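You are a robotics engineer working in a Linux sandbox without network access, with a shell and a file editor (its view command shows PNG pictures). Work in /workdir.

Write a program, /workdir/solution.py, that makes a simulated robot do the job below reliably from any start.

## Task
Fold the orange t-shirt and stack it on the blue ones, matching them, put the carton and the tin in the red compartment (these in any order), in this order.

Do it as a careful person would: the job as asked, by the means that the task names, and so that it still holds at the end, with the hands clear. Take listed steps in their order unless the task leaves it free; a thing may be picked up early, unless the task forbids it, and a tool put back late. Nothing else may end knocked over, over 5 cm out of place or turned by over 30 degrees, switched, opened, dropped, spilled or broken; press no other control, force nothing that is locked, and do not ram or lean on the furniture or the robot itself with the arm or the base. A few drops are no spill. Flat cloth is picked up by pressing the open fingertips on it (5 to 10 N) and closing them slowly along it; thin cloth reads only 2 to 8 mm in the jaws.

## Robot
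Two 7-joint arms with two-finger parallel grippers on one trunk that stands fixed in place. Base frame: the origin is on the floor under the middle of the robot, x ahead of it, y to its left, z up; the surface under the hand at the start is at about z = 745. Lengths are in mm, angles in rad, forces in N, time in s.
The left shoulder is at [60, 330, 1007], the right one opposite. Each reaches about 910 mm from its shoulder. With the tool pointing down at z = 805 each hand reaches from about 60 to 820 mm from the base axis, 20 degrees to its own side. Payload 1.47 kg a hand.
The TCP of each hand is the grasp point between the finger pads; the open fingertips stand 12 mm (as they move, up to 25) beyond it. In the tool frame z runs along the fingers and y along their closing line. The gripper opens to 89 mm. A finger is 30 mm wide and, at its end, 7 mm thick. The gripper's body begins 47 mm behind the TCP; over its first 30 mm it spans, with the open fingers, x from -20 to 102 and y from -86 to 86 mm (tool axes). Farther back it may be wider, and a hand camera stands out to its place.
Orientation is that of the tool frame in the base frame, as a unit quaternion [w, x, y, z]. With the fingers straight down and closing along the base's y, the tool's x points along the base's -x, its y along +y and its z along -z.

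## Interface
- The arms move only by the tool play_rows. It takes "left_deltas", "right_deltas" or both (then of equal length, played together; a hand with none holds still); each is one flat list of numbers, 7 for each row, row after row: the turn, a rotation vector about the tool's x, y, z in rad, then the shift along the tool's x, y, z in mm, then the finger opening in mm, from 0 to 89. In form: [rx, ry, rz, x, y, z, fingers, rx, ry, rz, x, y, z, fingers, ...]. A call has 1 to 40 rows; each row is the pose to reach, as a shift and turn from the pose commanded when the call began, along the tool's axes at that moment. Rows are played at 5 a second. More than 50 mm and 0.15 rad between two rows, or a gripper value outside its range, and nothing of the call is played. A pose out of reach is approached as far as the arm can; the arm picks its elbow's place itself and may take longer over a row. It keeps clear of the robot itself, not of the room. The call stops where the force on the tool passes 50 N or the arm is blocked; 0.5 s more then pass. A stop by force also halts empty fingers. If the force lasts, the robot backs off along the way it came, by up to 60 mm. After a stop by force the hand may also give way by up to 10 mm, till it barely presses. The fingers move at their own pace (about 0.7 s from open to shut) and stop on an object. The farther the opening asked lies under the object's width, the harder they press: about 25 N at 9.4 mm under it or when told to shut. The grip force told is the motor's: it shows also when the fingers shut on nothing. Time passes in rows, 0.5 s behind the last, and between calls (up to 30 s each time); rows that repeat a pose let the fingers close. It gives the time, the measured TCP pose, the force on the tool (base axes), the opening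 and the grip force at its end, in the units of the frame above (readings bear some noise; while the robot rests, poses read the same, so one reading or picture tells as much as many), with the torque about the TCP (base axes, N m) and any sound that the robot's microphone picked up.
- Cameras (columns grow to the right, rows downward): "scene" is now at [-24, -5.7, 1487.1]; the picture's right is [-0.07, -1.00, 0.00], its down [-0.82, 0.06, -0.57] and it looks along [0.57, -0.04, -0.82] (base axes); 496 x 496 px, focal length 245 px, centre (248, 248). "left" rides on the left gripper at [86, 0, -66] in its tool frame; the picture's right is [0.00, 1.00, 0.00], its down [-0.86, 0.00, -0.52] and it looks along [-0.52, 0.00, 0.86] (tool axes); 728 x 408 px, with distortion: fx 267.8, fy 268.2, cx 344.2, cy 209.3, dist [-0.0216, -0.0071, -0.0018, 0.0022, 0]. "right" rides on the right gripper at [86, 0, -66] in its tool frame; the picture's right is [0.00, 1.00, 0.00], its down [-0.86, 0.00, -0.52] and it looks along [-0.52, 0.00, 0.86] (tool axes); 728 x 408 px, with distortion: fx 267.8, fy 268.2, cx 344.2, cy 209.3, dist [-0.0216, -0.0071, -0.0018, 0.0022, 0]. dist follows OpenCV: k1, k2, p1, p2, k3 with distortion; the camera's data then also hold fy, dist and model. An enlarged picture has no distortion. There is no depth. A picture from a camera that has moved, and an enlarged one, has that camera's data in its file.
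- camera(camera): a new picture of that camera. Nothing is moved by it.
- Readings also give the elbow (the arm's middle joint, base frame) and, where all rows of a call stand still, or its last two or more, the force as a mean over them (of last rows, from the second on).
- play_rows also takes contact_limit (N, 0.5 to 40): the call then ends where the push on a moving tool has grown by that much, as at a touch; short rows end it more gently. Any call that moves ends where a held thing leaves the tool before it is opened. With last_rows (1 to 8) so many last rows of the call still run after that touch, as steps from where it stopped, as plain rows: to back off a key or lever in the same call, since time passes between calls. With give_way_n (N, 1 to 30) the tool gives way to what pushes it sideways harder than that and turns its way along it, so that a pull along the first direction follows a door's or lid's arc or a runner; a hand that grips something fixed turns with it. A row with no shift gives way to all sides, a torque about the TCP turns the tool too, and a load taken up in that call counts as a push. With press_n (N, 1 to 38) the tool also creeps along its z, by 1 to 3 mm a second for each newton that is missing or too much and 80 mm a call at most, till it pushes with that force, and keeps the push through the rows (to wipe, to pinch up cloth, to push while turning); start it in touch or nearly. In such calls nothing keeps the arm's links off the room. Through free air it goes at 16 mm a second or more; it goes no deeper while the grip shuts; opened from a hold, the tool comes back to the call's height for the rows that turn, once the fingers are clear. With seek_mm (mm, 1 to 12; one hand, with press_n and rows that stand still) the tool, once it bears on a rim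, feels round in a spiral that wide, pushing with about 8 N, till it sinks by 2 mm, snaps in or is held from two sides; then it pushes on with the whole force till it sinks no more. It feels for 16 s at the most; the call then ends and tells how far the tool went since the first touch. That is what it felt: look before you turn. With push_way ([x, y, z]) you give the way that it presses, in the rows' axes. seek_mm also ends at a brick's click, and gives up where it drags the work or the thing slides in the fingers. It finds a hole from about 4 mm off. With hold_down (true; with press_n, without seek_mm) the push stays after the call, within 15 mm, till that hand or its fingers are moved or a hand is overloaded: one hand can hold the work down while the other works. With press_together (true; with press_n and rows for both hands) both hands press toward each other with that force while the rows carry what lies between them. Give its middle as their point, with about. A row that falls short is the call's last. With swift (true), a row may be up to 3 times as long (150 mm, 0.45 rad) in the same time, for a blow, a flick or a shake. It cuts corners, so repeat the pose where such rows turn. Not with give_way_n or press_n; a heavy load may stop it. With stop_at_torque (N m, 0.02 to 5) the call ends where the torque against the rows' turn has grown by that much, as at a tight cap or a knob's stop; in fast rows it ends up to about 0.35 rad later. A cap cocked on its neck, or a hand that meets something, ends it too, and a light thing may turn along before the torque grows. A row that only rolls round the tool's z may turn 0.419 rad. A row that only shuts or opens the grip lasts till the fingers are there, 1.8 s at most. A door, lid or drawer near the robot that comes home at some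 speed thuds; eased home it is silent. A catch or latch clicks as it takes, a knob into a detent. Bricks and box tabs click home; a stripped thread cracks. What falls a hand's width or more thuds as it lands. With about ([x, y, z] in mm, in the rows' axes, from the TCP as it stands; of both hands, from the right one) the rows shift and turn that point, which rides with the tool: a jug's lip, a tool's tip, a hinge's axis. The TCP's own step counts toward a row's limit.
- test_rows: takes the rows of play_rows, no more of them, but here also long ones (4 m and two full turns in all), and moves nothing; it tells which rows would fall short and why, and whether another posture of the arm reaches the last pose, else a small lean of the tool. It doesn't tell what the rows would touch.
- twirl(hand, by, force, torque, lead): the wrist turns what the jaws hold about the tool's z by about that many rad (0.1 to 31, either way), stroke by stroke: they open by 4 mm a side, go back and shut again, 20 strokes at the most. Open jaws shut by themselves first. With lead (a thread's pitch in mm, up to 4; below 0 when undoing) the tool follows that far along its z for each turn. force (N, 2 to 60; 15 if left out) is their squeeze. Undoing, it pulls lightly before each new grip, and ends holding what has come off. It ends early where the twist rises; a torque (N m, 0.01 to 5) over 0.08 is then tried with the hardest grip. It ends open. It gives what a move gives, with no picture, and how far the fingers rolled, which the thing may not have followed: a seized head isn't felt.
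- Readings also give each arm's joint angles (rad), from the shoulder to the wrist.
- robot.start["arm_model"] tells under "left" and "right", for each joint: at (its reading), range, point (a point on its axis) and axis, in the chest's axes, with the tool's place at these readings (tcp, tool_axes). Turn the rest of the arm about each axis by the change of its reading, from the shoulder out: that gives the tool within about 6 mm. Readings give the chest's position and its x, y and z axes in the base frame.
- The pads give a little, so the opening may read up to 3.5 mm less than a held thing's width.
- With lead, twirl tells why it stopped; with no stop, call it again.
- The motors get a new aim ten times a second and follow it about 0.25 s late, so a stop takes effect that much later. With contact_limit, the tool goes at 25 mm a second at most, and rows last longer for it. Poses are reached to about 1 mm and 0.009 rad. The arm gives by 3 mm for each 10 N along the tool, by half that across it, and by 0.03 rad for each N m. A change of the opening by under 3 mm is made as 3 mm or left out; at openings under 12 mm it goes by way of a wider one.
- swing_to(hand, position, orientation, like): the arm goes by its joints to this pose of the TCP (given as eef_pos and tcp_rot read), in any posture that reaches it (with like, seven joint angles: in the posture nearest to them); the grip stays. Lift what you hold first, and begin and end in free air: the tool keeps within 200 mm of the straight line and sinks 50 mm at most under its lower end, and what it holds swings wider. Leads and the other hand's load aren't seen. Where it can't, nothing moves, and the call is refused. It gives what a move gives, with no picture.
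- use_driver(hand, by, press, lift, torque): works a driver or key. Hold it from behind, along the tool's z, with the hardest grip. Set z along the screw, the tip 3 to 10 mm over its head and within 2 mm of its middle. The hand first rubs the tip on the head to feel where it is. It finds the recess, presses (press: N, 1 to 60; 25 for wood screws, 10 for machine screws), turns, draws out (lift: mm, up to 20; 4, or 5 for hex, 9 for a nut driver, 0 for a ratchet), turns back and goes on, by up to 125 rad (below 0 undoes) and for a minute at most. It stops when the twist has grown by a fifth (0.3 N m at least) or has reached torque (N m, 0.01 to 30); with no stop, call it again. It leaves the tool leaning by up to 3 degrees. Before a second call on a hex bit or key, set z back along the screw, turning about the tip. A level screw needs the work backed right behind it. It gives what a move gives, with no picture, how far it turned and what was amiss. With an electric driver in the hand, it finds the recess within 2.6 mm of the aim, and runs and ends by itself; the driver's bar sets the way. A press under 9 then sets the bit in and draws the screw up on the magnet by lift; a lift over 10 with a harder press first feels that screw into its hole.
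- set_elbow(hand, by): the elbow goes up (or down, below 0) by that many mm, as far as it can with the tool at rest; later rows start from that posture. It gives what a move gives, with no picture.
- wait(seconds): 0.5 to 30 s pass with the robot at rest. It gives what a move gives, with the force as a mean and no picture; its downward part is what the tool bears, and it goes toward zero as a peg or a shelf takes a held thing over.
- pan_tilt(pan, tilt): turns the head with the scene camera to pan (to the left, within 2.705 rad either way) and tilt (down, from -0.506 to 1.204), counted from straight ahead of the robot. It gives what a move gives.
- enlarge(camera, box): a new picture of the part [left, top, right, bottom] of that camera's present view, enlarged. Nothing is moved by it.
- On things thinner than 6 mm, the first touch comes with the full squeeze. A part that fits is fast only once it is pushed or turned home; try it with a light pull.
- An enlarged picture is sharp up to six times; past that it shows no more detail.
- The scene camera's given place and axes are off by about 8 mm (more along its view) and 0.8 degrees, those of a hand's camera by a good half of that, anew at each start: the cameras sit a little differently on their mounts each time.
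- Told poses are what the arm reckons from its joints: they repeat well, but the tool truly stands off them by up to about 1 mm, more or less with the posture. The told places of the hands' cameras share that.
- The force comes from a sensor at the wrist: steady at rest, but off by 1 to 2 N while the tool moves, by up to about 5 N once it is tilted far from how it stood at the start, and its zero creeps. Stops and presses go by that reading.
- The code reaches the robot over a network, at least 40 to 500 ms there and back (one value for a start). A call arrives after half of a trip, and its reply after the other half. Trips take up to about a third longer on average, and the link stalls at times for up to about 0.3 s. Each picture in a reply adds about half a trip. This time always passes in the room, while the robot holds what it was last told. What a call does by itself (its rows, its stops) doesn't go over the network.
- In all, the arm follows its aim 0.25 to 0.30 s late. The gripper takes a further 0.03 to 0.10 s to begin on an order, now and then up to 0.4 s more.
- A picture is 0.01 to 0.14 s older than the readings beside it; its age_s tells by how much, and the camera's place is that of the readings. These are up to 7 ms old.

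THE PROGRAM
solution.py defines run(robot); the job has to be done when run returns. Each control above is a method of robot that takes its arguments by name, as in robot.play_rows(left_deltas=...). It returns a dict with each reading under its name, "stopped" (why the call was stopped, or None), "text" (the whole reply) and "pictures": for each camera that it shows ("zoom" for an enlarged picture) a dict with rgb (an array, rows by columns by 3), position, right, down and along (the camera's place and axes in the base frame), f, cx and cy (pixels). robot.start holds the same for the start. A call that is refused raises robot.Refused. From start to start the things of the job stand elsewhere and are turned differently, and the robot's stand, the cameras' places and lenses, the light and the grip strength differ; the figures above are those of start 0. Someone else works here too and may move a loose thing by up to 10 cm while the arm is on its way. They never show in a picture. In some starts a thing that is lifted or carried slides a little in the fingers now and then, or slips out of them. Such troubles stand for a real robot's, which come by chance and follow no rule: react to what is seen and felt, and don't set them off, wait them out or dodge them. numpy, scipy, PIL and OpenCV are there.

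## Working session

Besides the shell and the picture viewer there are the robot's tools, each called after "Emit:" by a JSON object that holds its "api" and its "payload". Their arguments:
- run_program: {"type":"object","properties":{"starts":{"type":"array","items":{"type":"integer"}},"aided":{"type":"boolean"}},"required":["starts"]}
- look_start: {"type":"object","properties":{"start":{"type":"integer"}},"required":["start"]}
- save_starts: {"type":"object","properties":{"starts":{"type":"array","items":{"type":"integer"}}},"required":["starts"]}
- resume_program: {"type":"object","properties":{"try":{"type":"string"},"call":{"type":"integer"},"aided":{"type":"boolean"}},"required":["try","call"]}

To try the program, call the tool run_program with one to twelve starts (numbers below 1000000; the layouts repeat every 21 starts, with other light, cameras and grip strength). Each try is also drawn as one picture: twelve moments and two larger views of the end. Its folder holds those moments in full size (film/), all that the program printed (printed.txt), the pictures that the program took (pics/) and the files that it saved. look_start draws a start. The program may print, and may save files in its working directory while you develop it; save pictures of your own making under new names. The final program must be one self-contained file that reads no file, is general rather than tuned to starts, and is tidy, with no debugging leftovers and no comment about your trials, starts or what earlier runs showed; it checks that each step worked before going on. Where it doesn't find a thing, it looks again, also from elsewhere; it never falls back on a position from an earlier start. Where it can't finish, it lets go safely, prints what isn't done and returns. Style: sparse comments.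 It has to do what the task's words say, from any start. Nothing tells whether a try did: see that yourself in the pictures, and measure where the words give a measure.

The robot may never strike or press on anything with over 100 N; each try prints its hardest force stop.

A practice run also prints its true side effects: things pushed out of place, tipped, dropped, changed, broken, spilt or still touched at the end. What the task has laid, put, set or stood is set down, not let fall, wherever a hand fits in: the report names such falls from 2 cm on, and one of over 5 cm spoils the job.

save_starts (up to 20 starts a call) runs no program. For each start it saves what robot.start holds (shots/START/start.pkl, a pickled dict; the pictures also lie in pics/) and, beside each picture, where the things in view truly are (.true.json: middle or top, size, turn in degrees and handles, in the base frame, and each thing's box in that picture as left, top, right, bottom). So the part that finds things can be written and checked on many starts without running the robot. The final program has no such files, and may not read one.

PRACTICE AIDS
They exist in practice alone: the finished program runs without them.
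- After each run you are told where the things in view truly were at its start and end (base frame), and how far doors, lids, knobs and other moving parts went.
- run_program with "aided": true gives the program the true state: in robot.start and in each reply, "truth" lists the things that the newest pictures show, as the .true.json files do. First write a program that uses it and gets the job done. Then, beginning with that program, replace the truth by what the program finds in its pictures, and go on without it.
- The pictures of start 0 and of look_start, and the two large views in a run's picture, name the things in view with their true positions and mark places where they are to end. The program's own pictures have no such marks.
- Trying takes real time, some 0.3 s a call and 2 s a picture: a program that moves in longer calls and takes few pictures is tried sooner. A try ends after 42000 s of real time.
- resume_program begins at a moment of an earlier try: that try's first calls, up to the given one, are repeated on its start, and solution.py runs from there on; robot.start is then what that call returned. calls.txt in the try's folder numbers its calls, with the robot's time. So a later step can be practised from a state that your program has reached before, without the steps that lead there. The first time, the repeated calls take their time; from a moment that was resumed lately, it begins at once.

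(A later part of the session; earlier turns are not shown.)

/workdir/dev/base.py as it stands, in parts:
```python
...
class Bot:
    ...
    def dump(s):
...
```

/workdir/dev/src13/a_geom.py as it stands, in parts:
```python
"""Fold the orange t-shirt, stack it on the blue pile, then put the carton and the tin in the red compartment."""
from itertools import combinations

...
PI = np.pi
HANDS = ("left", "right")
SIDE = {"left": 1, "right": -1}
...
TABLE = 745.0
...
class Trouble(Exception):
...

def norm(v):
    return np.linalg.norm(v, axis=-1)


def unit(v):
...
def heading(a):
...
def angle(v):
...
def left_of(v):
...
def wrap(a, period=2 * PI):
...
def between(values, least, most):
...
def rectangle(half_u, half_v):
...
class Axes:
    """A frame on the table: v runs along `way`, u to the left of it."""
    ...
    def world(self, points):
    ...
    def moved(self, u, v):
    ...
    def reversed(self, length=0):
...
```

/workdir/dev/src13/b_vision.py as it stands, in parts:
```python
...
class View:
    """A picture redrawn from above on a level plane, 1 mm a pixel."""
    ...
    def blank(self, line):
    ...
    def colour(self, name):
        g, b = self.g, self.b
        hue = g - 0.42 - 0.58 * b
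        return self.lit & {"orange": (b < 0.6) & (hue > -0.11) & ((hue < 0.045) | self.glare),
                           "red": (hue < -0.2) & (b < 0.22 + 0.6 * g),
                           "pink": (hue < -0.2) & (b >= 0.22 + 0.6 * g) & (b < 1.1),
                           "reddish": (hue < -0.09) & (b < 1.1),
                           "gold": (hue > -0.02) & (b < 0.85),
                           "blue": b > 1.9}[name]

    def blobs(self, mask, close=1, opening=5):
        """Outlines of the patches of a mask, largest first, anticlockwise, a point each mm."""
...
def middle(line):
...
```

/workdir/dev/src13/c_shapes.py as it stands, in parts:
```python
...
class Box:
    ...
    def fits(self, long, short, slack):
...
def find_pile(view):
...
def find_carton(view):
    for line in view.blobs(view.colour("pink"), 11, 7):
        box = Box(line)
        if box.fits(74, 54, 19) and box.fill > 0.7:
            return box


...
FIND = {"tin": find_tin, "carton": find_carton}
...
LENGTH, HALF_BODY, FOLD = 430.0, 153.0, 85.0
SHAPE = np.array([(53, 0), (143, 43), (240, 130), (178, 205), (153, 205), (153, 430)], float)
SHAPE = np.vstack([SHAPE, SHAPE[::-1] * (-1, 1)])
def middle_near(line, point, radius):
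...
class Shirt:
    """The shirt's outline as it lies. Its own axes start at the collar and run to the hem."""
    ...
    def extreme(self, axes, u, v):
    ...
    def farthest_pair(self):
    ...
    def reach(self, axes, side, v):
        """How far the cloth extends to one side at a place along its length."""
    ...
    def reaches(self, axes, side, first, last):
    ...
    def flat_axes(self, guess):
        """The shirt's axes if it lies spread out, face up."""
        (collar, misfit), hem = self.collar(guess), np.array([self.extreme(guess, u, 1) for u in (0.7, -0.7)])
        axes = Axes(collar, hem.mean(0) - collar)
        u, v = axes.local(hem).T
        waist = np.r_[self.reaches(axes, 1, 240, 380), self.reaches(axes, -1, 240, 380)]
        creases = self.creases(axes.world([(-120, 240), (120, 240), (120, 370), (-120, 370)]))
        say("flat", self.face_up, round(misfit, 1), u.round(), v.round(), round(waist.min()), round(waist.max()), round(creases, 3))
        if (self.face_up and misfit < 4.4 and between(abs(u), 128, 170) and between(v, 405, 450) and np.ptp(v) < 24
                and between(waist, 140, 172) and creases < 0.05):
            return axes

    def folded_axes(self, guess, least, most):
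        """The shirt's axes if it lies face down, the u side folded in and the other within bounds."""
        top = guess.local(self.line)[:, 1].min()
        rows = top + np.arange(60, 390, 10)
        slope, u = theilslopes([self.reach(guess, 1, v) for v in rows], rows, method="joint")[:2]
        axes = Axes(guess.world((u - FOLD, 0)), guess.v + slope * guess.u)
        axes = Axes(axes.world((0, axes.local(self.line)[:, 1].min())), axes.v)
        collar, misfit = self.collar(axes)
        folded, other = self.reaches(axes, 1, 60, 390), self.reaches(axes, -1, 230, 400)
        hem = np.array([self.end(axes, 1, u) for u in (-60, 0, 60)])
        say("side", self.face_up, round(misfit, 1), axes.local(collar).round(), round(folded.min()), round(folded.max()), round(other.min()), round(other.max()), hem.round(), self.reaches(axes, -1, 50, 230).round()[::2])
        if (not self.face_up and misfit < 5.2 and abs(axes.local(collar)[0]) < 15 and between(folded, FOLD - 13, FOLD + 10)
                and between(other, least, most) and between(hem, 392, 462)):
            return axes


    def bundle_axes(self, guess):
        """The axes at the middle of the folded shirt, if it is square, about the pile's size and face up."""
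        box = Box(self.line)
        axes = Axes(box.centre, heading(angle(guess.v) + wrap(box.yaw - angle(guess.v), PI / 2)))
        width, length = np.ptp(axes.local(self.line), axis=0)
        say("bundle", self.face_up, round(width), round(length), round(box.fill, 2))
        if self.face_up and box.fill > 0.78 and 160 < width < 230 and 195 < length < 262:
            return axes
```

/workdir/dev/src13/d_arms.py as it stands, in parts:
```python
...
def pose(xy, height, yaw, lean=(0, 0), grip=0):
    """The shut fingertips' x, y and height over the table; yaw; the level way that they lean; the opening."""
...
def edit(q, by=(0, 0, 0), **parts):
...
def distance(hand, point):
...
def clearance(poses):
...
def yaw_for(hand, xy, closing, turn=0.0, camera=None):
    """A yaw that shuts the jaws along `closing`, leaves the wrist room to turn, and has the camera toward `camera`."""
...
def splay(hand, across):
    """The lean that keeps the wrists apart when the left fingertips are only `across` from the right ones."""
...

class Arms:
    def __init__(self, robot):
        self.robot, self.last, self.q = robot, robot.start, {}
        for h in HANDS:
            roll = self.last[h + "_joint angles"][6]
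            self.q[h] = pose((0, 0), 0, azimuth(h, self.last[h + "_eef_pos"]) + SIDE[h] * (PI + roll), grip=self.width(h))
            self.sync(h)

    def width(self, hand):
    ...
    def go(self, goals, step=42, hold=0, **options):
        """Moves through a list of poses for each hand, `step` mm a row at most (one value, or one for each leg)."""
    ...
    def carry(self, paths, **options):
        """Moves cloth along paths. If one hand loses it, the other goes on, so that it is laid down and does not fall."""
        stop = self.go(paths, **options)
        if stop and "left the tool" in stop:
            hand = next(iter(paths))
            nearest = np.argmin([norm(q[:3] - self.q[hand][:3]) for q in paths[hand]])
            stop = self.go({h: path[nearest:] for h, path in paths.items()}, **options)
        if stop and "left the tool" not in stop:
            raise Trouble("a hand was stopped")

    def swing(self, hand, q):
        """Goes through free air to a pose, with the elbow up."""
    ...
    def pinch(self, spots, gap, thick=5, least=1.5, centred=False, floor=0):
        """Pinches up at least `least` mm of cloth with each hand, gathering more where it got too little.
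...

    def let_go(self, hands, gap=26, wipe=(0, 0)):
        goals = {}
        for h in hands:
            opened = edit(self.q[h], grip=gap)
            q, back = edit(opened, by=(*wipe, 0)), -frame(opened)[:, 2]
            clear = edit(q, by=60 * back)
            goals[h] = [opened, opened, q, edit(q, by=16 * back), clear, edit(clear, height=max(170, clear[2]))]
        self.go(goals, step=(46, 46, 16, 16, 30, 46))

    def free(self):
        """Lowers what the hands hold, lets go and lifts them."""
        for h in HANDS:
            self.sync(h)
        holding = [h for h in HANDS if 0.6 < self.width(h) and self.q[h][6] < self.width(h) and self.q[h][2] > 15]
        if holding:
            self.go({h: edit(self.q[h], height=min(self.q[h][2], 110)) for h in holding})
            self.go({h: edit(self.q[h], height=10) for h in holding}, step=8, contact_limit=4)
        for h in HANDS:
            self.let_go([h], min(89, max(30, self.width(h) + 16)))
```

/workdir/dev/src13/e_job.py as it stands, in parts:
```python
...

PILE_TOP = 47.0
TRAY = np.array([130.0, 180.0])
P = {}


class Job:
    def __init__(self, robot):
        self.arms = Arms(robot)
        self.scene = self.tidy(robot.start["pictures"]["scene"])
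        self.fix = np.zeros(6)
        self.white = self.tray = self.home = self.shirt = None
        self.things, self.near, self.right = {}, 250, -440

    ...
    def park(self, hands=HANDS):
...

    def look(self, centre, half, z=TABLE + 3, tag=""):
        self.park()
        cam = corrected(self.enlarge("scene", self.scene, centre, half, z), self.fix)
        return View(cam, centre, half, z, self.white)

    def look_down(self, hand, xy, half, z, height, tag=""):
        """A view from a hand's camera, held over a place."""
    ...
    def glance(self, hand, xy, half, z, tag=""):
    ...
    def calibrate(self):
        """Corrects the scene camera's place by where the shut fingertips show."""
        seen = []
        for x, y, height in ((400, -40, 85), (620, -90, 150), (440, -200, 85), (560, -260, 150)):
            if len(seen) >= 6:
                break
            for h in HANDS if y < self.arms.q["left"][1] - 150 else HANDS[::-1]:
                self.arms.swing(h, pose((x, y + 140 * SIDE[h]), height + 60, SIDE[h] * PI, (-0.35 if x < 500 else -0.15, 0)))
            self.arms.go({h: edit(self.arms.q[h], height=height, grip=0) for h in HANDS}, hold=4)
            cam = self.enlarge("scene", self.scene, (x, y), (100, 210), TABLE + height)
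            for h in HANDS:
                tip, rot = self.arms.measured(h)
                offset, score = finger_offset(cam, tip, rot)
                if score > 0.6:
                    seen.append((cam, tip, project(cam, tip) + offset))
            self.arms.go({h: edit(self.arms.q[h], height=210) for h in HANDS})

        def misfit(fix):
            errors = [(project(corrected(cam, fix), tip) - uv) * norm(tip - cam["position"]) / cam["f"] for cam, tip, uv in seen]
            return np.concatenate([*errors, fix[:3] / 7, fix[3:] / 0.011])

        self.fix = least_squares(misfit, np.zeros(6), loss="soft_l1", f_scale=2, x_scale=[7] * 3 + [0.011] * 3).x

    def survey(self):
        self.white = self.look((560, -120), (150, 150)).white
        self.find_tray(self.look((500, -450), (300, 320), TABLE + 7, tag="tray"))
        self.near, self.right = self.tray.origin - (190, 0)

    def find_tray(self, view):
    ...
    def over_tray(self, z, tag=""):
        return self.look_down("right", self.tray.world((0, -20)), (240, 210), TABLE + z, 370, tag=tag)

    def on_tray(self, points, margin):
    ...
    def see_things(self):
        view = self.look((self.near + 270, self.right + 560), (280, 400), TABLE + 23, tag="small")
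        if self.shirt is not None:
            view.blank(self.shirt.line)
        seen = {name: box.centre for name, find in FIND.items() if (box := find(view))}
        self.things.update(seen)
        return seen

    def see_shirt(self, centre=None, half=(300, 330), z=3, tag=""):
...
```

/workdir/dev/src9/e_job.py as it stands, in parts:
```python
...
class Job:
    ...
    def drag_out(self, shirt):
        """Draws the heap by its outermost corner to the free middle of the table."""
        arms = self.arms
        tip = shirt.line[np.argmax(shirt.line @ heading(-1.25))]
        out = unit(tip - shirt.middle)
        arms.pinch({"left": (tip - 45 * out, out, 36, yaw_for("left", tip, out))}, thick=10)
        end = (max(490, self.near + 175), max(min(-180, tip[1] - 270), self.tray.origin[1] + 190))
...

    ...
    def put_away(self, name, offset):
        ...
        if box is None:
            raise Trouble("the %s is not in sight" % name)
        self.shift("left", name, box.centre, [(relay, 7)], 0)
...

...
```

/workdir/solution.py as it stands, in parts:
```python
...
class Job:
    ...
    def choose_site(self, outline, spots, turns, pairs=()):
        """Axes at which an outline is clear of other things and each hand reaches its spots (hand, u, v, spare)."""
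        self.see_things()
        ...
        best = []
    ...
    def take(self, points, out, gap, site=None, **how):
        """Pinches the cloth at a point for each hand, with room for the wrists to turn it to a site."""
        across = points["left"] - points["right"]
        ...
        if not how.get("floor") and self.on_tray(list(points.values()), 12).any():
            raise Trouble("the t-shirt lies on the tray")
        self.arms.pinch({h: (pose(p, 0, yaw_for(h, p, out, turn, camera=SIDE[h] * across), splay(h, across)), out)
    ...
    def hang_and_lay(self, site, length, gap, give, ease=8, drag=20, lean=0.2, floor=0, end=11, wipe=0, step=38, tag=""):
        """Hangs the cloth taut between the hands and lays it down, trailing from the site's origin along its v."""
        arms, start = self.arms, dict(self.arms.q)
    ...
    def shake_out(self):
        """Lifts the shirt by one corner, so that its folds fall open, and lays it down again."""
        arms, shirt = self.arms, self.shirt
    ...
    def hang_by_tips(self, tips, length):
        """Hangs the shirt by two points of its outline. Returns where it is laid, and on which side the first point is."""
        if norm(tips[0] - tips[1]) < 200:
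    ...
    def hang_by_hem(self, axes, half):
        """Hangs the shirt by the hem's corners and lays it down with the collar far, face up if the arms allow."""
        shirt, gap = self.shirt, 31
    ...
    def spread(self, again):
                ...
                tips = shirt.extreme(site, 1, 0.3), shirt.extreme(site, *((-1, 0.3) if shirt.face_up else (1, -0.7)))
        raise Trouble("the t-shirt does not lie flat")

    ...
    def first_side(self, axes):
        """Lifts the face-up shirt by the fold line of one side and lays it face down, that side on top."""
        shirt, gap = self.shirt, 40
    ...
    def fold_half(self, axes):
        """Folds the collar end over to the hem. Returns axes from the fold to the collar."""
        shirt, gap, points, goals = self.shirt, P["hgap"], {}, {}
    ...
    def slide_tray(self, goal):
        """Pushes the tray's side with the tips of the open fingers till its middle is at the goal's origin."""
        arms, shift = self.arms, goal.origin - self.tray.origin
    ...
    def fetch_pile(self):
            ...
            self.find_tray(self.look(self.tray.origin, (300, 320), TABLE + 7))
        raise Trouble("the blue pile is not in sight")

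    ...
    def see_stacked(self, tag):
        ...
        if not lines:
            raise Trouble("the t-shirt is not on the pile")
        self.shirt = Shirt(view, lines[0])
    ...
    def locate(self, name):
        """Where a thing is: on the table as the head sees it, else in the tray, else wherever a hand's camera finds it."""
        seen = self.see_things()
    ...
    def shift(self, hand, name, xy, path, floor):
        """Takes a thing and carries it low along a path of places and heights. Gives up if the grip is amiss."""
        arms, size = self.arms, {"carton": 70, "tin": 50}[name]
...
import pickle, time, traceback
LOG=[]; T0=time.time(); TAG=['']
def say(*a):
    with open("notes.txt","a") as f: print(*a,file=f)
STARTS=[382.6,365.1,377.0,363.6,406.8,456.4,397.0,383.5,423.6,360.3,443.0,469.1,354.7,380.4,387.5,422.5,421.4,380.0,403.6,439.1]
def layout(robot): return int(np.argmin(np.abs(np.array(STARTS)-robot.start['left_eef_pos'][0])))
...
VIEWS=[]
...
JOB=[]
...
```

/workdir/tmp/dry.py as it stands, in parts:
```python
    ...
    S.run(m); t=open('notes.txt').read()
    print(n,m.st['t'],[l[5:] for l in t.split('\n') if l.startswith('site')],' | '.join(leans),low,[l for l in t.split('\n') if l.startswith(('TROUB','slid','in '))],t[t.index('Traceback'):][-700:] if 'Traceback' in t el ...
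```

```bash
cd /workdir && python - <<'E'
import re
def sub(f,a,b,n=1):
    t=open(f).read(); assert t.count(a)>=1,(f,a); open(f,'w').write(t.replace(a,b) if n==0 else t.replace(a,b,n))
sub('src/b_vision.py','''"pink": (hue < -0.2) & (b >= 0.22 + 0.6 * g) & (b < 1.1),''','''"pink": (b > 0.22 + 0.6 * g) & (b < 1.1) & ((hue < -0.2) | (b > g + 0.03) & (b > 0.6) & (g < 0.95)),''')
sub('src/c_shapes.py','box.fits(74, 54, 19)','box.fits(77, 57, 19)')
t=open('src/c_shapes.py').read()
t=re.sub(r'\n *say\(.*','',t).replace('return axes\n\n\n    def bundle','return axes\n\n    def bundle')
t=t.replace('between(v, 405, 450)','between(v, 397, 450)').replace('between(hem, 392, 462)','between(hem, 385, 462)').replace('195 < length < 262','185 < length < 262')
open('src/c_shapes.py','w').write(t.rstrip('\n')+'\n\n')
sub('src/d_arms.py','''class Arms:''','''def apart(points):
    return points["left"] - points["right"] if len(points) > 1 else np.array([0.0, 400.0])


def share_out(first, second):
    """The first point for the left hand and the second for the right, unless the arms have more room the other way."""
    def room(points):
        across = apart(points)
        gap = clearance({h: pose(p, 0, 0, splay(h, across)) for h, p in points.items()})
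        far = max(distance(h, p) for h, p in points.items())
        return min(gap, 145) - max(0, far - 820) - 100 * (unit(across)[1] < -0.55)

    return max(({"left": first, "right": second}, {"left": second, "right": first}), key=room)


class Arms:''')
sub('src/d_arms.py','''    def let_go(self, hands, gap=26, wipe=(0, 0)):
        goals = {}
        for h in hands:
''','''    def let_go(self, wipes, gap):
        """Opens each hand, strokes the cloth's edge out along its wipe, and draws back."""
        goals = {}
        for h, wipe in wipes.items():
''')
sub('src/d_arms.py','self.let_go([h], min(89','self.let_go({h: (0, 0)}, min(89')
sub('src/d_arms.py','''        if stop and "left the tool" not in stop:''','''        if stop and "left the tool" not in stop:''')
open('src/d_arms.py','a').write('\n')

t=open('src/e_job.py').read()
t=t.replace('P = {}\n','').replace(', tag=""','').replace(', tag="tray"','').replace(', tag=tag','').replace(', tag="small"','')
t=t.replace('PILE_TOP = 47.0\n','PILE_TOP = 47.0\nPILE = np.array([94.5, 114.5])\n')
t=t.replace('''        seen = []
        for x, y, height in''','''        seen = []
        self.park()
        for x, y, height in''')
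open('src/e_job.py','w').write(t)
E
cat > src/f_fold.py <<'E'
    # ---- handling cloth

    def choose_site(self, outline, spots, turns, pairs=()):
        """Axes at which an outline is clear of other things and each hand reaches its spots (hand, u, v, spare)."""
        self.see_things()
        grid = np.stack(np.meshgrid(self.near + np.arange(0, 330, 8), np.arange(-480, 200, 8)), -1).reshape(-1, 1, 2)
        outline = np.asarray(outline, float)
        outline = np.vstack([np.linspace(a, b, 5) for a, b in zip(outline, np.roll(outline, 1, 0))])
        best = []
        for turn in turns:
            axes = Axes((0, 0), heading(turn))
            cloth = grid + axes.world(outline)
            gap = (abs(self.tray.local(cloth)) - TRAY).max(-1).min(-1) - 25
            for thing in self.things.values():
                gap = np.minimum(gap, norm(cloth - thing).min(-1) - 75)
            gap = np.minimum(gap, (cloth[..., 0].min(-1) - self.near) / 3)
            far = np.zeros(len(grid))
            for h, u, v, spare in spots:
                points = grid[:, 0] + axes.world((u, v))
                far = np.maximum(far, distance(h, points) - spare)
                gap = np.minimum(gap, np.minimum(points[:, 0] - max(self.near + 15, 290), distance(h, points) - 265))
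            cost = np.maximum(far, 700) + 0.1 * far - 1.5 * np.minimum(gap, 0) + 20 * abs(turn - np.mean(turns))
            for i in np.argsort(cost)[:200:20]:
                axes = Axes(grid[i, 0], heading(turn))
                room = [clearance({h: pose(axes.world(p), 0, 0) for h, p in zip(HANDS, pair)}) for pair in pairs]
                best.append((cost[i] + max(0, 175 - min(room, default=175)), turn, *grid[i, 0]))
        _, turn, x, y = min(best)
        return Axes((x, y), heading(turn))

    def take(self, points, out, gap, site=None, **how):
        """Pinches the cloth at a point for each hand, with room for the wrists to turn it to a site."""
        across = apart(points)
        turn = 0 if site is None else wrap(angle(site.u) - angle(across))
        if not how.get("floor") and self.on_tray(list(points.values()), 12).any():
            raise Trouble("the t-shirt lies on the tray")
        self.arms.pinch({h: (pose(p, 0, yaw_for(h, p, out, turn, camera=SIDE[h] * across), splay(h, across)), out)
                         for h, p in points.items()}, gap, **how)

    def hang_and_lay(self, site, length, gap, give, ease, drag=20, lean=0.2, floor=0, end=11, wipe=0, step=38):
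        """Hangs the cloth taut between the hands and lays it down, trailing from the site's origin along its v."""
        arms, start = self.arms, dict(self.arms.q)
        across = apart(start)[:2]
        turn, spacing = wrap(angle(site.u) - angle(across)), norm(across)

        def path(*stops):
            poses = {h: [] for h in HANDS}
            for centre, height, share, trail in stops:
                way = heading(angle(across) + turn * share)
                for h in HANDS:
                    poses[h].append(pose(centre + SIDE[h] * spacing / 2 * way, height, start[h][3] + turn * share,
                                         site.v * trail + splay(h, way * norm(across))))
            return poses

        here, top, height = start["right"][:2] + across / 2, site.world((0, length + drag)), floor + length + 15
        over = here + (0.3 if spacing < 200 else 0.7) * (self.shirt.middle - here)
        base = start["left"][2]
        arms.carry(path((here + 0.3 * (over - here), base + 100, 0, 0), (over, max(height - 30, base + length), 0, 0),
                        *((over + (top - over) * t, height, t, 0) for t in (0.33, 0.67, 1))), step=step + 4, hold=2)
        spacing = min(spacing + 2 * give, max(spacing, 515))
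        arms.go(path((top, height, 1, 0)), step=4, contact_limit=2.5)
        spacing = norm(apart(arms.q)[:2]) - ease
        curve = ((0.88, 0.88, 0), (0.62, 0.66, 0), (0.3, 0.36, 0.3), (0.08, 0.12, 0.8), (0, 0, 1))
        arms.carry(path(*((site.world((0, back * (length + drag))), floor + end + up * (length - end), 1, lean * t)
                          for back, up, t in curve)), step=step)
        arms.let_go({h: -wipe * site.v for h in HANDS}, gap)

    def turn_over(self, points, goals, out, gap, end, lean, wipe=0, **how):
        """Pinches an edge and folds it over in an arc."""
        arms, paths = self.arms, {}
        self.take(points, out, gap, **how)
        for h, goal in goals.items():
            q, tilt = arms.q[h], splay(h, apart(points))
            way = goal + out * (out @ (points[h] - q[:2])) - q[:2]
            paths[h] = [pose(q[:2] + way * (1 - np.cos(PI * t)) / 2, 6 + (end - 6) * t + 0.36 * norm(way) * np.sin(PI * t),
                             q[3], tilt + out * lean * t) for t in np.linspace(0, 1, 9)[1:]]
        arms.carry(paths, step=36)
        arms.let_go({h: -wipe * out * (h == "right") for h in goals}, min(gap, 30))

    # ---- spreading the shirt

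    def drag_out(self):
        """Draws the heap by its outermost corner to the free middle of the table."""
        arms, shirt = self.arms, self.shirt
        tip = shirt.line[np.argmax(shirt.line @ heading(-1.25))]
        out = unit(tip - shirt.middle)
        arms.pinch({"left": (pose(tip - 45 * out, 0, yaw_for("left", tip, out)), out)}, 36, thick=10)
        end = np.array([max(490, self.near + 175), max(min(-180, tip[1] - 270), self.tray.origin[1] + 190)])
        q = edit(arms.q["left"], lean=(0, 0))
        arms.carry({"left": [edit(q, height=80), edit(q, xy=end + 0.3 * (tip - end), height=80), edit(q, xy=end, height=15)]})
        arms.let_go({"left": (0, 0)}, 36)
        self.see_shirt(end + (90, 130), (220, 300))

    def shake_out(self):
        """Lifts the shirt by one corner, so that its folds fall open, and lays it down again."""
        arms, shirt = self.arms, self.shirt
        site = self.choose_site(rectangle(120, 215) + (0, 215), [(h, 0, v, 0) for h in HANDS for v in (0, 420)],
                                np.arange(-0.2, 0.4, 0.1))
        tips = shirt.line + 26 * (shirt.middle - shirt.line) / norm(shirt.middle - shirt.line)[:, None]
        on_pile = (abs(self.tray.local(tips) + (0, 46)) < PILE - 15).all(1)
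        point = tips[np.argmax(norm(tips - shirt.middle) + 999 * (on_pile | ~self.on_tray(tips, 35)))]
        hand, out = min(HANDS, key=lambda h: distance(h, point)), unit(point - shirt.middle)
        floor, turn = PILE_TOP * self.on_tray(point, 0), wrap(angle(site.v) - angle(out), PI)
        arms.pinch({hand: (pose(point, 0, yaw_for(hand, point, out, turn)), out)}, 34, thick=20, centred=True, floor=floor)
        q = edit(arms.q[hand], lean=(0, 0))
        lift = [edit(q, xy=(point + shirt.middle) / 2, height=floor + 200), edit(q, xy=shirt.middle, height=floor + 480)]
        lay = [pose(site.world((0, v)), height, q[3] + turn)
               for v, height in ((420, floor + 480), (400, 420), (290, 290), (110, 120), (0, 12))]
        arms.carry({hand: lift + lay})
        arms.let_go({hand: (0, 0)}, 34)
        self.see_shirt(site.world((0, 215)))

    def hang_by_tips(self, tips):
        """Hangs the shirt by two points of its outline. Returns where it is laid, and on which side the first point is."""
        if norm(tips[0] - tips[1]) < 200:
            tips = self.shirt.farthest_pair()
        grips = [p + 20 * unit(middle_near(self.shirt.line, p, 45) - p) for p in tips]
        points = share_out(*sorted(grips, key=lambda p: -p @ heading(1.75)))
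        spots = [(h, SIDE[h] * u, v, spare) for h in HANDS for u, v, spare in ((131, 292, -10), (220, 0, 0), (220, 330, 110))]
        site = self.choose_site([(235, 0), (160, 90), (153, 310), (-153, 310), (-160, 90), (-235, 0)], spots,
                                np.arange(-0.1, 0.55, 0.05))
        self.take(points, left_of(unit(apart(points))), 36, site, thick=8, centred=True)
        self.hang_and_lay(site, 400, 36, give=90, ease=12, drag=-10, lean=0.3)
        self.see_shirt(site.world((0, 200)), (295, 330))
        return site, 1 if points["left"] is grips[0] else -1

    def hang_by_hem(self, axes, half):
        """Hangs the shirt by the hem's corners and lays it down with the collar far, face up if the arms allow."""
        shirt, gap = self.shirt, 33
        corners = [axes.world((u, shirt.end(axes, 1, u) - gap / 2)) for u in (half - 20, 20 - half)]
        points = share_out(*(corners[::-1] if shirt.face_up else corners))
        spots = [(h, 131 * SIDE[h], v, spare) for h in HANDS for v, spare in ((0, 0), (430, 120))]
        site = self.choose_site([(u, LENGTH - v) for u, v in SHAPE], spots + [("left", 90, 18, 0), ("right", 90, 390, 0)],
                                np.arange(-0.25, 0.3, 0.05), [((90, 18), (90, 390))])
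        self.take(points, axes.v, gap, site, least=2.7, centred=True)
        self.hang_and_lay(site.moved(0, 15), 420, gap, give=13, ease=6, wipe=28)
        self.see_shirt(site.world((0, 215)))
        return site

    def spread(self, shake):
        """Hangs the shirt by its corners till the hem shows, then by the hem. Returns its axes once it lies flat, face up."""
        self.see_shirt()
        if shake or self.home or self.on_tray(self.shirt.line, -10).any():
            self.shake_out()
            self.return_tray()
        elif self.shirt.middle[1] > 60:
            self.drag_out()
        tips = self.shirt.farthest_pair()
        for _ in range(7):
            site, side = self.hang_by_tips(tips)
            shirt, hem = self.shirt, self.shirt.hem()
            tips = shirt.extreme(site, 0.35 * side, 1), shirt.extreme(site, side, -0.7)
            if hem:
                site = self.hang_by_hem(*hem)
                shirt = self.shirt
                if axes := shirt.flat_axes(site.reversed()):
                    return axes
                tips = shirt.extreme(site, 1, 0.3), shirt.extreme(site, *((-1, 0.3) if shirt.face_up else (1, -0.7)))
        raise Trouble("the t-shirt does not lie flat")

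    # ---- folding

    def first_side(self, axes):
        """Lifts the face-up shirt by the fold line of one side and lays it face down, that side on top."""
        shirt, gap = self.shirt, 40
        low = HALF_BODY - shirt.reach(axes, -1, 370) - FOLD + 3
        points = {"right": axes.world((-FOLD, shirt.end(axes, -1, -FOLD) + 22)),
                  "left": axes.world((low, shirt.end(axes, 1, low) - 22))}
        site = self.choose_site([(min(u, FOLD), v) for u, v in SHAPE],
                                [("left", -135, 412, 0), ("right", -230, 150, 0), ("right", -62, 412, 0), ("left", 62, 40, 0),
                                 ("right", FOLD, 40, 0), ("left", -250, 412, 110), ("right", -250, 40, 110)],
                                np.arange(1.0, 1.6, 0.05))
        line = Axes(site.world((FOLD - 8, 225)), -site.u)
        self.take(points, left_of(unit(apart(points))), gap, line, least=2.7, centred=True)
        self.hang_and_lay(line, 340, gap, give=12, ease=6)
        axes = self.see_shirt(site.world((-70, 215)), (260, 320)).folded_axes(site, 125, 175)
        return need(axes, "the first side is not folded neatly")

    def second_side(self, axes):
        """Folds the other side in by the hem's corner and the cuff. What stays out is taken again."""
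        for _ in range(3):
            shirt, gap, points, goals = self.shirt, 24, {}, {}
            local = axes.local(shirt.line)
            sleeve = local[(local[:, 1] > 40) & (local[:, 1] < 240)]
            cuff = sleeve[sleeve[:, 0] < sleeve[:, 0].min() + 20, 1].mean()
            for h, v, margin in (("left", shirt.end(axes, 1, -120) - 19, 1), ("right", cuff, -4)):
                u = shirt.reach(axes, -1, v) - margin - gap
                if u > FOLD + 8:
                    points[h], goals[h] = axes.world((-u, v)), axes.world((u - 2 * FOLD + 8, v))
            if not points:
                break
            self.turn_over(points, goals, -axes.u, gap, end=14, lean=0.4, wipe=28, least=1.4)
            if folded := self.see_shirt(axes.world((0, 215)), (220, 320)).folded_axes(axes, FOLD - 24, FOLD + 22):
                return folded
        raise Trouble("the second side is not folded neatly")

    def fold_half(self, axes):
        """Folds the collar end over to the hem. Returns axes from the fold to the collar."""
        shirt, gap, points, goals = self.shirt, 44, {}, {}
        collar, hem = axes.local(shirt.collar(axes)[0])[0], np.median([shirt.end(axes, 1, u) for u in (-60, 0, 60)])
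        centre = (shirt.reach(axes, 1, 380) - shirt.reach(axes, -1, 380)) / 2
        for h in HANDS:
            u = 63 * SIDE[h]
            v = shirt.end(axes, -1, collar + u) + 16 + gap
            points[h], goals[h] = axes.world((collar + u, v)), axes.world((centre + u, hem - v + 48))
        self.turn_over(points, goals, -axes.v, gap, end=22, lean=0.3, thick=11, least=1.9)
        return self.see_bundle(axes.moved(0, 300))

    def see_bundle(self, axes):
        return need(self.see_shirt(axes.origin, (200, 240), z=14).bundle_axes(axes), "the t-shirt is not folded square")

    # ---- stacking

    def slide_tray(self, goal):
        """Pushes the tray's side with the tips of the open fingers till its middle is at the goal's origin."""
        arms, shift = self.arms, goal.origin - self.tray.origin
        inward = self.tray.u * np.sign(shift @ self.tray.u)
        aside = np.clip(shift @ self.tray.v / (shift @ inward), -0.4, 0.4)
        shift = (shift @ inward) * (inward + aside * self.tray.v)
        touch = self.tray.world((0, -25 - TRAY[0] * aside)) - (TRAY[0] + 15) * inward
        q = pose(touch, -5, yaw_for("right", touch, self.tray.v, camera=-inward), grip=84)
        end = edit(q, by=(*shift, 0), yaw=q[3] + wrap(angle(goal.v) - angle(self.tray.v)))
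        q = edit(q, by=(*-22 * inward, 0))
        arms.swing("right", edit(q, height=170))
        arms.go({"right": edit(q, height=85)})
        if not arms.go({"right": q}, step=8, contact_limit=5):
            arms.go({"right": [edit(q, xy=touch), end]}, step=(8, 16))
            self.tray = Axes(self.tray.origin + arms.q["right"][:2] - touch, goal.v)
        q = edit(arms.q["right"], by=(*-12 * inward, 0))
        arms.go({"right": [q, edit(q, height=170)]})
        self.find_tray(self.over_tray(7))

    def return_tray(self):
        for _ in range(4):
            if self.home is None or abs(self.home.local(self.tray.origin)[0]) < 12:
                self.home = None
                return
            self.slide_tray(self.home)

    def fetch_pile(self):
        """Only the right hand reaches the pile where it stands, so the tray comes nearer for both hands to lay the shirt."""
        self.find_tray(self.over_tray(7))
        self.home = self.home or self.tray
        for _ in range(3):
            tray = self.tray
            across = min(-200, self.shirt.line[:, 1].min() - 50 - TRAY @ np.abs([tray.u[1], tray.v[1]])) - tray.origin[1]
            if across < 30:
                break
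            ahead = np.clip((520 - tray.origin[0]) / across, -0.3 + tray.u[0], 0.3 + tray.u[0])
            self.slide_tray(Axes(tray.origin + across * np.array([ahead, 1]), tray.v))
        for _ in range(2):
            if box := find_pile(self.over_tray(PILE_TOP - 3)):
                return Axes(box.centre, heading(box.yaw))
            self.find_tray(self.look(self.tray.origin, (300, 320), TABLE + 7))
        raise Trouble("the blue pile is not in sight")

    def lay_on(self, pile, axes, floor, aside):
        shirt, gap = self.shirt, 40
        row = shirt.end(axes, -1, 0) + 50
        centre = (shirt.reach(axes, 1, row) - shirt.reach(axes, -1, row)) / 2
        across = {h: centre + 66 * SIDE[h] for h in HANDS}
        points = {h: axes.world((u, shirt.end(axes, -1, u) + gap - 6)) for h, u in across.items()}
        site = pile.moved(aside, gap - 133)
        self.take(points, -axes.v, gap, site, thick=22, least=2.7, floor=floor)
        self.hang_and_lay(site, 200, gap, give=4, ease=2, drag=40, lean=0.3, floor=PILE_TOP, end=16, step=26)

    def see_stacked(self):
        view = self.over_tray(PILE_TOP + 15)
        self.shirt = Shirt(view, need(view.blobs(view.colour("orange")), "the t-shirt is not on the pile")[0])
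        return self.shirt

    def stack(self, axes):
        """Lays the folded shirt on the pile. Returns by how much its edges or its size differ from the pile's."""
        pile, aside = self.fetch_pile(), 0
        axes = self.see_bundle(axes)
        for floor in (0, PILE_TOP, PILE_TOP):
            self.lay_on(pile, axes, floor, aside)
            axes = need(self.see_stacked().bundle_axes(pile), "the t-shirt came unfolded")
            local = pile.local(self.shirt.line)
            edges = abs(np.r_[local.min(0) + PILE, local.max(0) - PILE]).max()
            size = abs(np.ptp(local, axis=0) - 2 * PILE).max()
            if edges < max(22, size / 2 + 6):
                break
            near = local[local[:, 1] < local[:, 1].min() + 60, 0]
            aside = np.clip(near.min() + near.max() - local[:, 0].min() - local[:, 0].max(), -20, 20) / 2
        return max(edges, size)

E
cat > src/g_things.py <<'E'
    def fold_and_stack(self):
        for attempt in range(6):
            try:
                axes = self.spread(shake=attempt > 1)
                for fold in (self.first_side, self.second_side, self.fold_half):
                    axes = fold(axes)
                misfit = self.stack(axes)
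                if misfit < 25:
                    return
                print("The t-shirt differs from the pile by %d mm." % misfit)
                if attempt > 2:
                    return
            except self.failures as trouble:
                print("Starting over with the t-shirt:", trouble)
                self.arms.free()
        raise Trouble("the t-shirt could not be folded")

    # ---- the carton and the tin

    def spot(self, hand, name, xy, height, z=25):
        return FIND[name](self.look_down(hand, xy, (150, 190), TABLE + z, height).blank(self.shirt.line))

    def locate(self, name):
        """Where a thing is: on the table as the head sees it, else in the tray, else wherever a hand's camera finds it."""
        seen = self.see_things()
        if name in seen:
            return seen[name]
        places = [("right", self.tray.world(p)) for p in ((0, 134), (60, 134), (260, 60))]
        for hand, xy in places + [("left", (x, y)) for y in (0, 300) for x in (380, 600)]:
            if box := self.spot(hand, name, xy, 260):
                return box.centre
        raise Trouble("the %s is not in sight" % name)

    def home_in(self, hand, name, xy):
        """The pose of the open jaws over a thing, once two looks agree on its place; or None."""
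        def from_above(xy):
            looks = (self.spot(hand, name, xy + aside, 170) for aside in ((0, 0), (0, -60), (0, 60), (60, 0)))
            return next(filter(None, looks), None)

        box = from_above(xy)
        for _ in range(4):
            if box is None:
                return None
            closing, beside = heading(box.yaw), self.things.get("carton", box.centre + 999) - box.centre
            if name == "tin":
                closing = left_of(unit(beside)) if norm(beside) < 130 else self.tray.u
            turn = wrap(angle(self.tray.u) - angle(closing), PI)
            q = pose(box.centre, 45, yaw_for(hand, box.centre, closing, turn, camera=(1, 0)), grip=89)
            self.arms.go({hand: q}, hold=1)
            box = FIND[name](self.glance(hand, q[:2], (70, 70), TABLE + 25)) or from_above(q[:2])
            if box:
                # The side that faces the camera widens the outline.
                box.centre += heading(q[3]) * max(0, box.short - 51) / 2
                if norm(box.centre - q[:2]) < 8:
                    return edit(q, xy=box.centre)

    def set_down(self, hand, rest):
        """Lowers the held thing till it touches. If that is well above the height `rest`, it is tried a little aside."""
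        arms, above = self.arms, self.arms.q[hand]
        for aside in (0, 9, -9, 0):
            q = edit(above, by=(*aside * self.tray.v, 0))
            arms.go({hand: [edit(arms.q[hand], height=q[2]), q]})
            arms.go({hand: edit(q, height=rest - 7)}, step=4, contact_limit=4)
            if arms.q[hand][2] < rest + 6:
                return

    def shift(self, hand, name, xy, path, floor):
        """Takes a thing and carries it low along a path of places and heights. Gives up if the grip is amiss."""
        arms, (size, squeeze, low) = self.arms, GRIP[name]
        q = self.home_in(hand, name, xy)
        if q is None:
            return
        arms.go({hand: edit(q, height=40)})
        base = FELT * self.on_tray(q[:2], 0)
        stop = arms.go({hand: edit(q, height=base + low)}, step=8, contact_limit=5)
        if not stop or base and arms.q[hand][2] < 14:
            q = edit(arms.q[hand], grip=size - squeeze)
            arms.go({hand: q}, hold=5)
            if abs(arms.width(hand) - size) < 6:
                yaw = q[3] + wrap(angle(self.tray.v) - q[3], PI)
                way = [edit(q, xy=p, by=(0, 0, up - base), yaw=yaw) for p, up in path]
                arms.go({hand: [edit(q, height=way[0][2])] + way}, step=30)
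            if arms.width(hand) > size - 6:
                self.set_down(hand, q[2] - base + floor)
        q = edit(arms.q[hand], grip=min(89, max(size, arms.width(hand)) + 16))
        arms.go({hand: [q, q, q, edit(q, by=(0, 0, 35)), edit(q, height=170)]}, step=(40, 40, 40, 20, 46))

    def find_compartment(self):
        self.find_tray(self.over_tray(7))
        return self.tray.moved(0, 134)

    def put_away(self, name):
        for _ in range(9):
            xy = self.locate(name)
            if distance("right", xy) > 600 and not self.on_tray(xy, 60) or xy[1] > 110:
                hand, floor = "left", 0
                goal = np.array([max(470, self.near + 130), max(-120, self.tray.origin[1] + 270)])
            else:
                felt = self.find_compartment()
                box = self.on_tray(xy, 0) and self.spot("right", name, felt.origin, 260, z=29)
                if box and (abs(felt.local(box.centre)) < (105, 18)).all():
                    return
                hand, floor, goal = "right", FELT, felt.world((215, -20))
            way = np.linspace(xy, goal, 30)
            blocked = any(norm(way - p).min() < 95 for other, p in self.things.items() if other != name)
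            path = [(goal, 33 if blocked else 7)]
            if hand == "right":
                path = [] if self.on_tray(xy, 45) else path + [(felt.world((200, 0)), 33)]
                path.append((felt.world((PLACE[name], 0)), 33))
            self.shift(hand, name, xy, path, floor)
            self.things.pop(name, None)
        raise Trouble("the %s does not get into the red compartment" % name)

E
cat > src/h_run.py <<'E'

def run(robot):
    job = Job(robot)
    undone = ["folding and stacking the t-shirt", "putting the tin away", "putting the carton away"]
    try:
        job.calibrate()
        job.survey()
        job.fold_and_stack()
        undone.pop(0)
        job.return_tray()
        job.see_stacked()
        for name in ("tin", "carton"):
            job.put_away(name)
            undone.pop(0)
        undone.append("putting the tin back after the carton came in")
        job.put_away("tin")
        job.park()
    except job.failures as trouble:
        print("Stopped: %s. Not done: %s." % (trouble, ", ".join(undone)))
        for step in (job.arms.free, job.return_tray, job.park):
            with suppress(*job.failures):
                step()
    if job.home:
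        print("The tray is not back in its place.")
E
python - <<'E'
def sub(f,a,b):
    t=open(f).read(); assert a in t,(f,a); open(f,'w').write(t.replace(a,b,1))
sub('src/a_geom.py','from itertools','from contextlib import suppress\nfrom itertools')
sub('src/a_geom.py','def norm(v):','''def need(result, trouble):
    if not result:
        raise Trouble(trouble)
    return result


def norm(v):''')
sub('src/e_job.py','''PILE_TOP = 47.0
PILE = np.array([94.5, 114.5])
TRAY = np.array([130.0, 180.0])
''','''PILE_TOP, FELT = 47.0, 5.0
PILE, TRAY = np.array([94.5, 114.5]), np.array([130.0, 180.0])  # half sizes
GRIP = {"carton": (70, 8, -3), "tin": (50, 12, 0)}  # width, squeeze, height
PLACE = {"carton": 50, "tin": -60}
''')
sub('src/e_job.py','''        self.arms = Arms(robot)
''','''        self.arms = Arms(robot)
        self.failures = (Trouble, ValueError, robot.Refused)
''')
E
cat > dev/hooks2.py <<'E'

# ---- development hooks
import pickle, time, traceback, sys
LOG=[]; T0=time.time(); VIEWS=[]; P={}; JOB=[]
def say(*a):
    with open("notes.txt","a") as f: print(*a,file=f)
def stack_names():
    f=sys._getframe(2); st=[]
    while f and f.f_code.co_name not in('run','_run'):
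        if f.f_code.co_name not in('play','go','w','<lambda>','<genexpr>','fold_and_stack'): st.append(f.f_code.co_name)
        f=f.f_back
    return st[::-1]
_call=Arms.call
def call(s,name,**a):
    try: r=_call(s,name,**a)
    except s.robot.Refused as e: say('REFUSED',name,e); raise
    st=stack_names(); LOG.append(('',r if name=='enlarge' else {k:v for k,v in r.items() if k!='pictures'}))
    l=s.last; I=lambda v:np.round(v).astype(int).tolist()
    say(len(LOG),name[:5],'/'.join(st),'t',l['t'],'real %.0f'%(time.time()-T0),*[(h[0],I(np.array(l[h+'_eef_pos'])),l[h+'_wrist_force'],l[h+'_grip_width']) for h in HANDS],[k[:5]+str(v) for k,v in r.items() if 'reach' in k] or '',r.get('stopped') or '',r.get('sound') or '')
    return r
Arms.call=call
TAGS=[('see_things','small'),('see_bundle','half'),('stack/see_stacked','top'),('see_stacked','end'),('home_in','thing'),('locate','seek'),('put_away/spot','in'),('slide_tray','slid'),('fetch_pile','pile'),('drag_out','dragged'),('shake_out','shaken'),('hang_by_tips','laid'),('hang_by_hem','flat'),('spread','heap'),('first_side','side1'),('second_side','side2'),('','tray')]
_view=View.__init__
def view_init(s,*a,**k):
    _view(s,*a,**k); st='/'.join(stack_names()); VIEWS.append((next(t for k,t in TAGS if k in st),s.corner,s.white,s.rgb))
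View.__init__=view_init
def watch(cls,name,label,keys):
    fn=getattr(cls,name)
    def w(*a,**k):
        seen={}
        def prof(f,ev,arg):
            if ev=='return' and f.f_code is fn.__code__: seen.update(f.f_locals)
        old=sys.getprofile(); sys.setprofile(prof)
        try: r=fn(*a,**k)
        finally: sys.setprofile(old)
        out=[]
        for e in keys.split(';'):
            try: out.append(np.round(eval(e,{**globals(),**seen}),3 if 'crea' in e or 'fill' in e else 1 if 'misfit' in e else 0).tolist())
            except Exception as x: out.append('?')
        say(label,'ok' if r else 'NO',*[str(o).replace('.0,',',').replace('.0]',']').replace(' ','') for o in out]); return r
    setattr(cls,name,w)
watch(Shirt,'flat_axes','flat','int(self.face_up);misfit;u;v;[waist.min(),waist.max()];creases')
watch(Shirt,'folded_axes','side','int(self.face_up);misfit;axes.local(collar);[folded.min(),folded.max()];[other.min(),other.max()];hem;self.reaches(axes,-1,50,230)[::2]')
watch(Shirt,'bundle_axes','bundle','int(self.face_up);[width,length];box.fill;guess.local(self.line).min(0);guess.local(self.line).max(0)')
watch(Shirt,'hem','hem','int(self.face_up);norm(a-b)')
_init=Job.__init__
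def init(s,r): _init(s,r); JOB.append(s)
Job.__init__=init
def print(*a): say('PRINT',*a); __import__('builtins').print(*a)
import builtins
def say(*a):
    with open("notes.txt","a") as f: builtins.print(*a,file=f)
_run=run
def variant(robot): pass
def run(robot):
    try: variant(robot); _run(robot)
    except Exception: say(traceback.format_exc()); builtins.print('crash')
    finally:
        j=JOB[0]; pickle.dump(LOG,open('log.pkl','wb')); pickle.dump((VIEWS,j.fix),open('views.pkl','wb'))
        say('fix',j.fix.round(3).tolist(),'tray',j.tray and (j.tray.origin,j.tray.v))
E
cat src/*.py > dev/final.py; cat src/*.py dev/hooks2.py > solution.py; python -m pyflakes dev/final.py; awk 'length>130' dev/final.py | wc -l; wc -l dev/final.py; cat dev/mock2.py | head -70
```

```text
0
1152 dev/final.py
"""Draws the scene, for dry runs."""
import pickle,numpy as np,cv2,sys
from mock import Mock
class Mock2(Mock):
    def __init__(s,n,S):
        super().__init__(n); s.S=S; s.T={t['name']:t for t in s.start['truth']}; s.held=None; s.O=None
        s.pos={k:np.array(s.T[k]['centre'][:2]) for k in('carton','tin')}; s.yaw={k:np.radians(s.T[k]['yaw']) for k in s.pos}
    def play_rows(s,**k):
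        r=super().play_rows(**k)
        for h in('left','right'):
            if h+'_deltas' not in k: continue
            p=np.array(s.st[h+'_eef_pos']); g=k[h+'_deltas'][-1]
            for nm,size in(('carton',70),('tin',50)):
                if s.held==(h,nm):
                    s.pos[nm]=p[:2]
                    if g>size: s.held=None
                elif np.linalg.norm(p[:2]-s.pos[nm])<12 and p[2]<775 and 20<g<size: s.held=(h,nm)
                if s.held==(h,nm): s.st[h+'_grip_width']=size-1
        return s.rep()
    def enlarge(s,camera,box):
        S=s.S; assert box[2]-box[0]>10 and box[3]-box[1]>10,box
        cam=dict(position=np.array([400.,-100,6750]),right=np.array([0,-1.,0]),down=np.array([-1.,0,0]),along=np.array([0,0,-1.]),f=6000,cx=900,cy=700)
        im=np.full((1200,1800,3),(180,165,150),np.uint8)
        def poly(P,c): cv2.fillPoly(im,[np.round(S.project(cam,np.c_[P,np.full(len(P),750)])).astype(np.int32)],c)
        R=np.array([(1,1),(1,-1),(-1,-1),(-1,1)]); k=s.T['red compartment']; A=S.Axes(k['top'][:2],S.heading(np.radians(k['yaw']+90))); tag=S.TAG[0]; j=S.JOB[-1]
        if j.tray: A=j.tray.moved(0,134)
        poly(A.world(R*(116,32)),(140,25,30)); poly(A.world(R*(90,110)+(0,-180)),(40,70,130))
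        for nm,c in s.pos.items():
            if nm=='carton': poly(S.Axes(c,S.heading(s.yaw[nm])).world(R*(25,35)),(220,50,105))
            else: poly(c+25*S.heading(np.linspace(0,6.3,30)).T,(230,180,60)); poly(c+18*S.heading(np.linspace(0,6.3,30)).T,(200,50,50))
        half=np.array([(0,14),(28,11),(53,0),(143,43),(246,127),(178,205),(153,185),(153,430)]); O=np.vstack([half,half[::-1]*(-1,1)]).astype(float); up=None
        if tag=='heap' and s.O is None: s.O=np.array(s.T['orange t-shirt']['corners'])[:,:2],None
        elif tag=='dragged': O[:,1]=np.minimum(O[:,1],210); s.O=S.Axes((640,max(-100,j.right+420)),S.heading(2.9)).world(O),None
        elif tag=='laid': O[:,1]=np.maximum(O[:,1]-120,0); s.O=s.sites[-1].world(O),None
        elif tag=='shaken': O[:,0]*=.7; s.O=s.sites[-1].world(O),None
        elif tag=='flat':
            O[:,1]=430-O[:,1]
            s.O=s.sites[-1].world(O),s.sites[-1].world((0,280))
        elif tag[:4] in('side','half'):
            O[:,0]=np.minimum(O[:,0],85)
            if tag!='side1': O[:,0]=np.clip(O[:,0],-85,85)
            if tag[:4]=='half': O[:,1]=np.maximum(O[:,1],215); up=s.sites[-1].world((0,300))
            s.O=s.sites[-1].world(O),up
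        elif tag in('top','end','final'): s.O=A.world(R*(92,110)+(0,-180)),A.world((0,-200))
        if s.O:
            poly(s.O[0],(200,103,42))
            if s.O[1] is not None: poly(s.O[1]+R*28,(230,230,230))
        return s.rep({'zoom':dict(cam,rgb=im)})
python3.13: No module named pyflakes
```

```bash
cd /workdir && python - <<'E'
t=open('dev/hooks2.py').read()
t=t.replace("def call(s,name,**a):\n","TAG=['']\ndef call(s,name,**a):\n    TAG[0]=next(t for k,t in TAGS if k in '/'.join(stack_names()))\n")
t=t.replace('''def say(*a):
    with open("notes.txt","a") as f: print(*a,file=f)
''','')
open('dev/hooks2.py','w').write(t)
E
cat src/*.py dev/hooks2.py > solution.py; cd tmp; sed -i "s/('TROUB','slid','in ')/('PRINT',)/" dry.py; time python dry.py 0,2,13,19 2>&1 | cut -c1-700; grep -v "^[0-9]" notes.txt
```

```text
0 235.9 [] - | -/- | -/- | .00,.02/- c176 | -/- | .00,.26/.00,.26 c154 | .00,.24/.00,.24 c168 [(64, 145), (82, 135)] [] 
2 234.7 [] .02,.10 | -/- | -/- | .01,.04/- c190 | -/- | .00,.26/.00,.26 c164 | .00,.24/.00,.24 c168 [] [] 
13 232.3 [] - | -/- | -/- | .00,.02/- c180 | -/- | .00,.26/.00,.26 c160 | .00,.24/.00,.24 c168 [(82, 139)] [] 
19 199.9 [] -/.07,.07 | -/- | -/- c150 | .03,.02/- | .00,.26/.00,.26 c133 | .00,.24/.00,.24 c154 [(55, 142), (57, 113), (75, 113), (76, 131), (77, 127)] [] 
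hem ok 0 300.0
flat ok 1 1.8 [151,-151] [429,429] [152,154] 0.0
side ok 0 2.1 [-4,1] [85,85] [153,154] [430,430,430] [157,194,230,238,211,185]
side ok 0 4.1 [0,0] [85,85] [85,85] [429,429,429] [85,85,85,85,85,85]
bundle ok 1 [170,215] 0.995 [-85,-86] [86,129]
bundle ok 1 [170,215] 0.995 [-85,-107] [85,108]
bundle ok 1 [184,219] 0.991 [-91,-110] [92,109]
fix [0.0, 0.0, 0.0, 0.0, 0.0, 0.0] tray (array([ 500.15380466, -628.21261141]), array([ 0.99940608, -0.03446007]))
real	0m36.605s
user	0m32.809s
sys	0m2.688s
```

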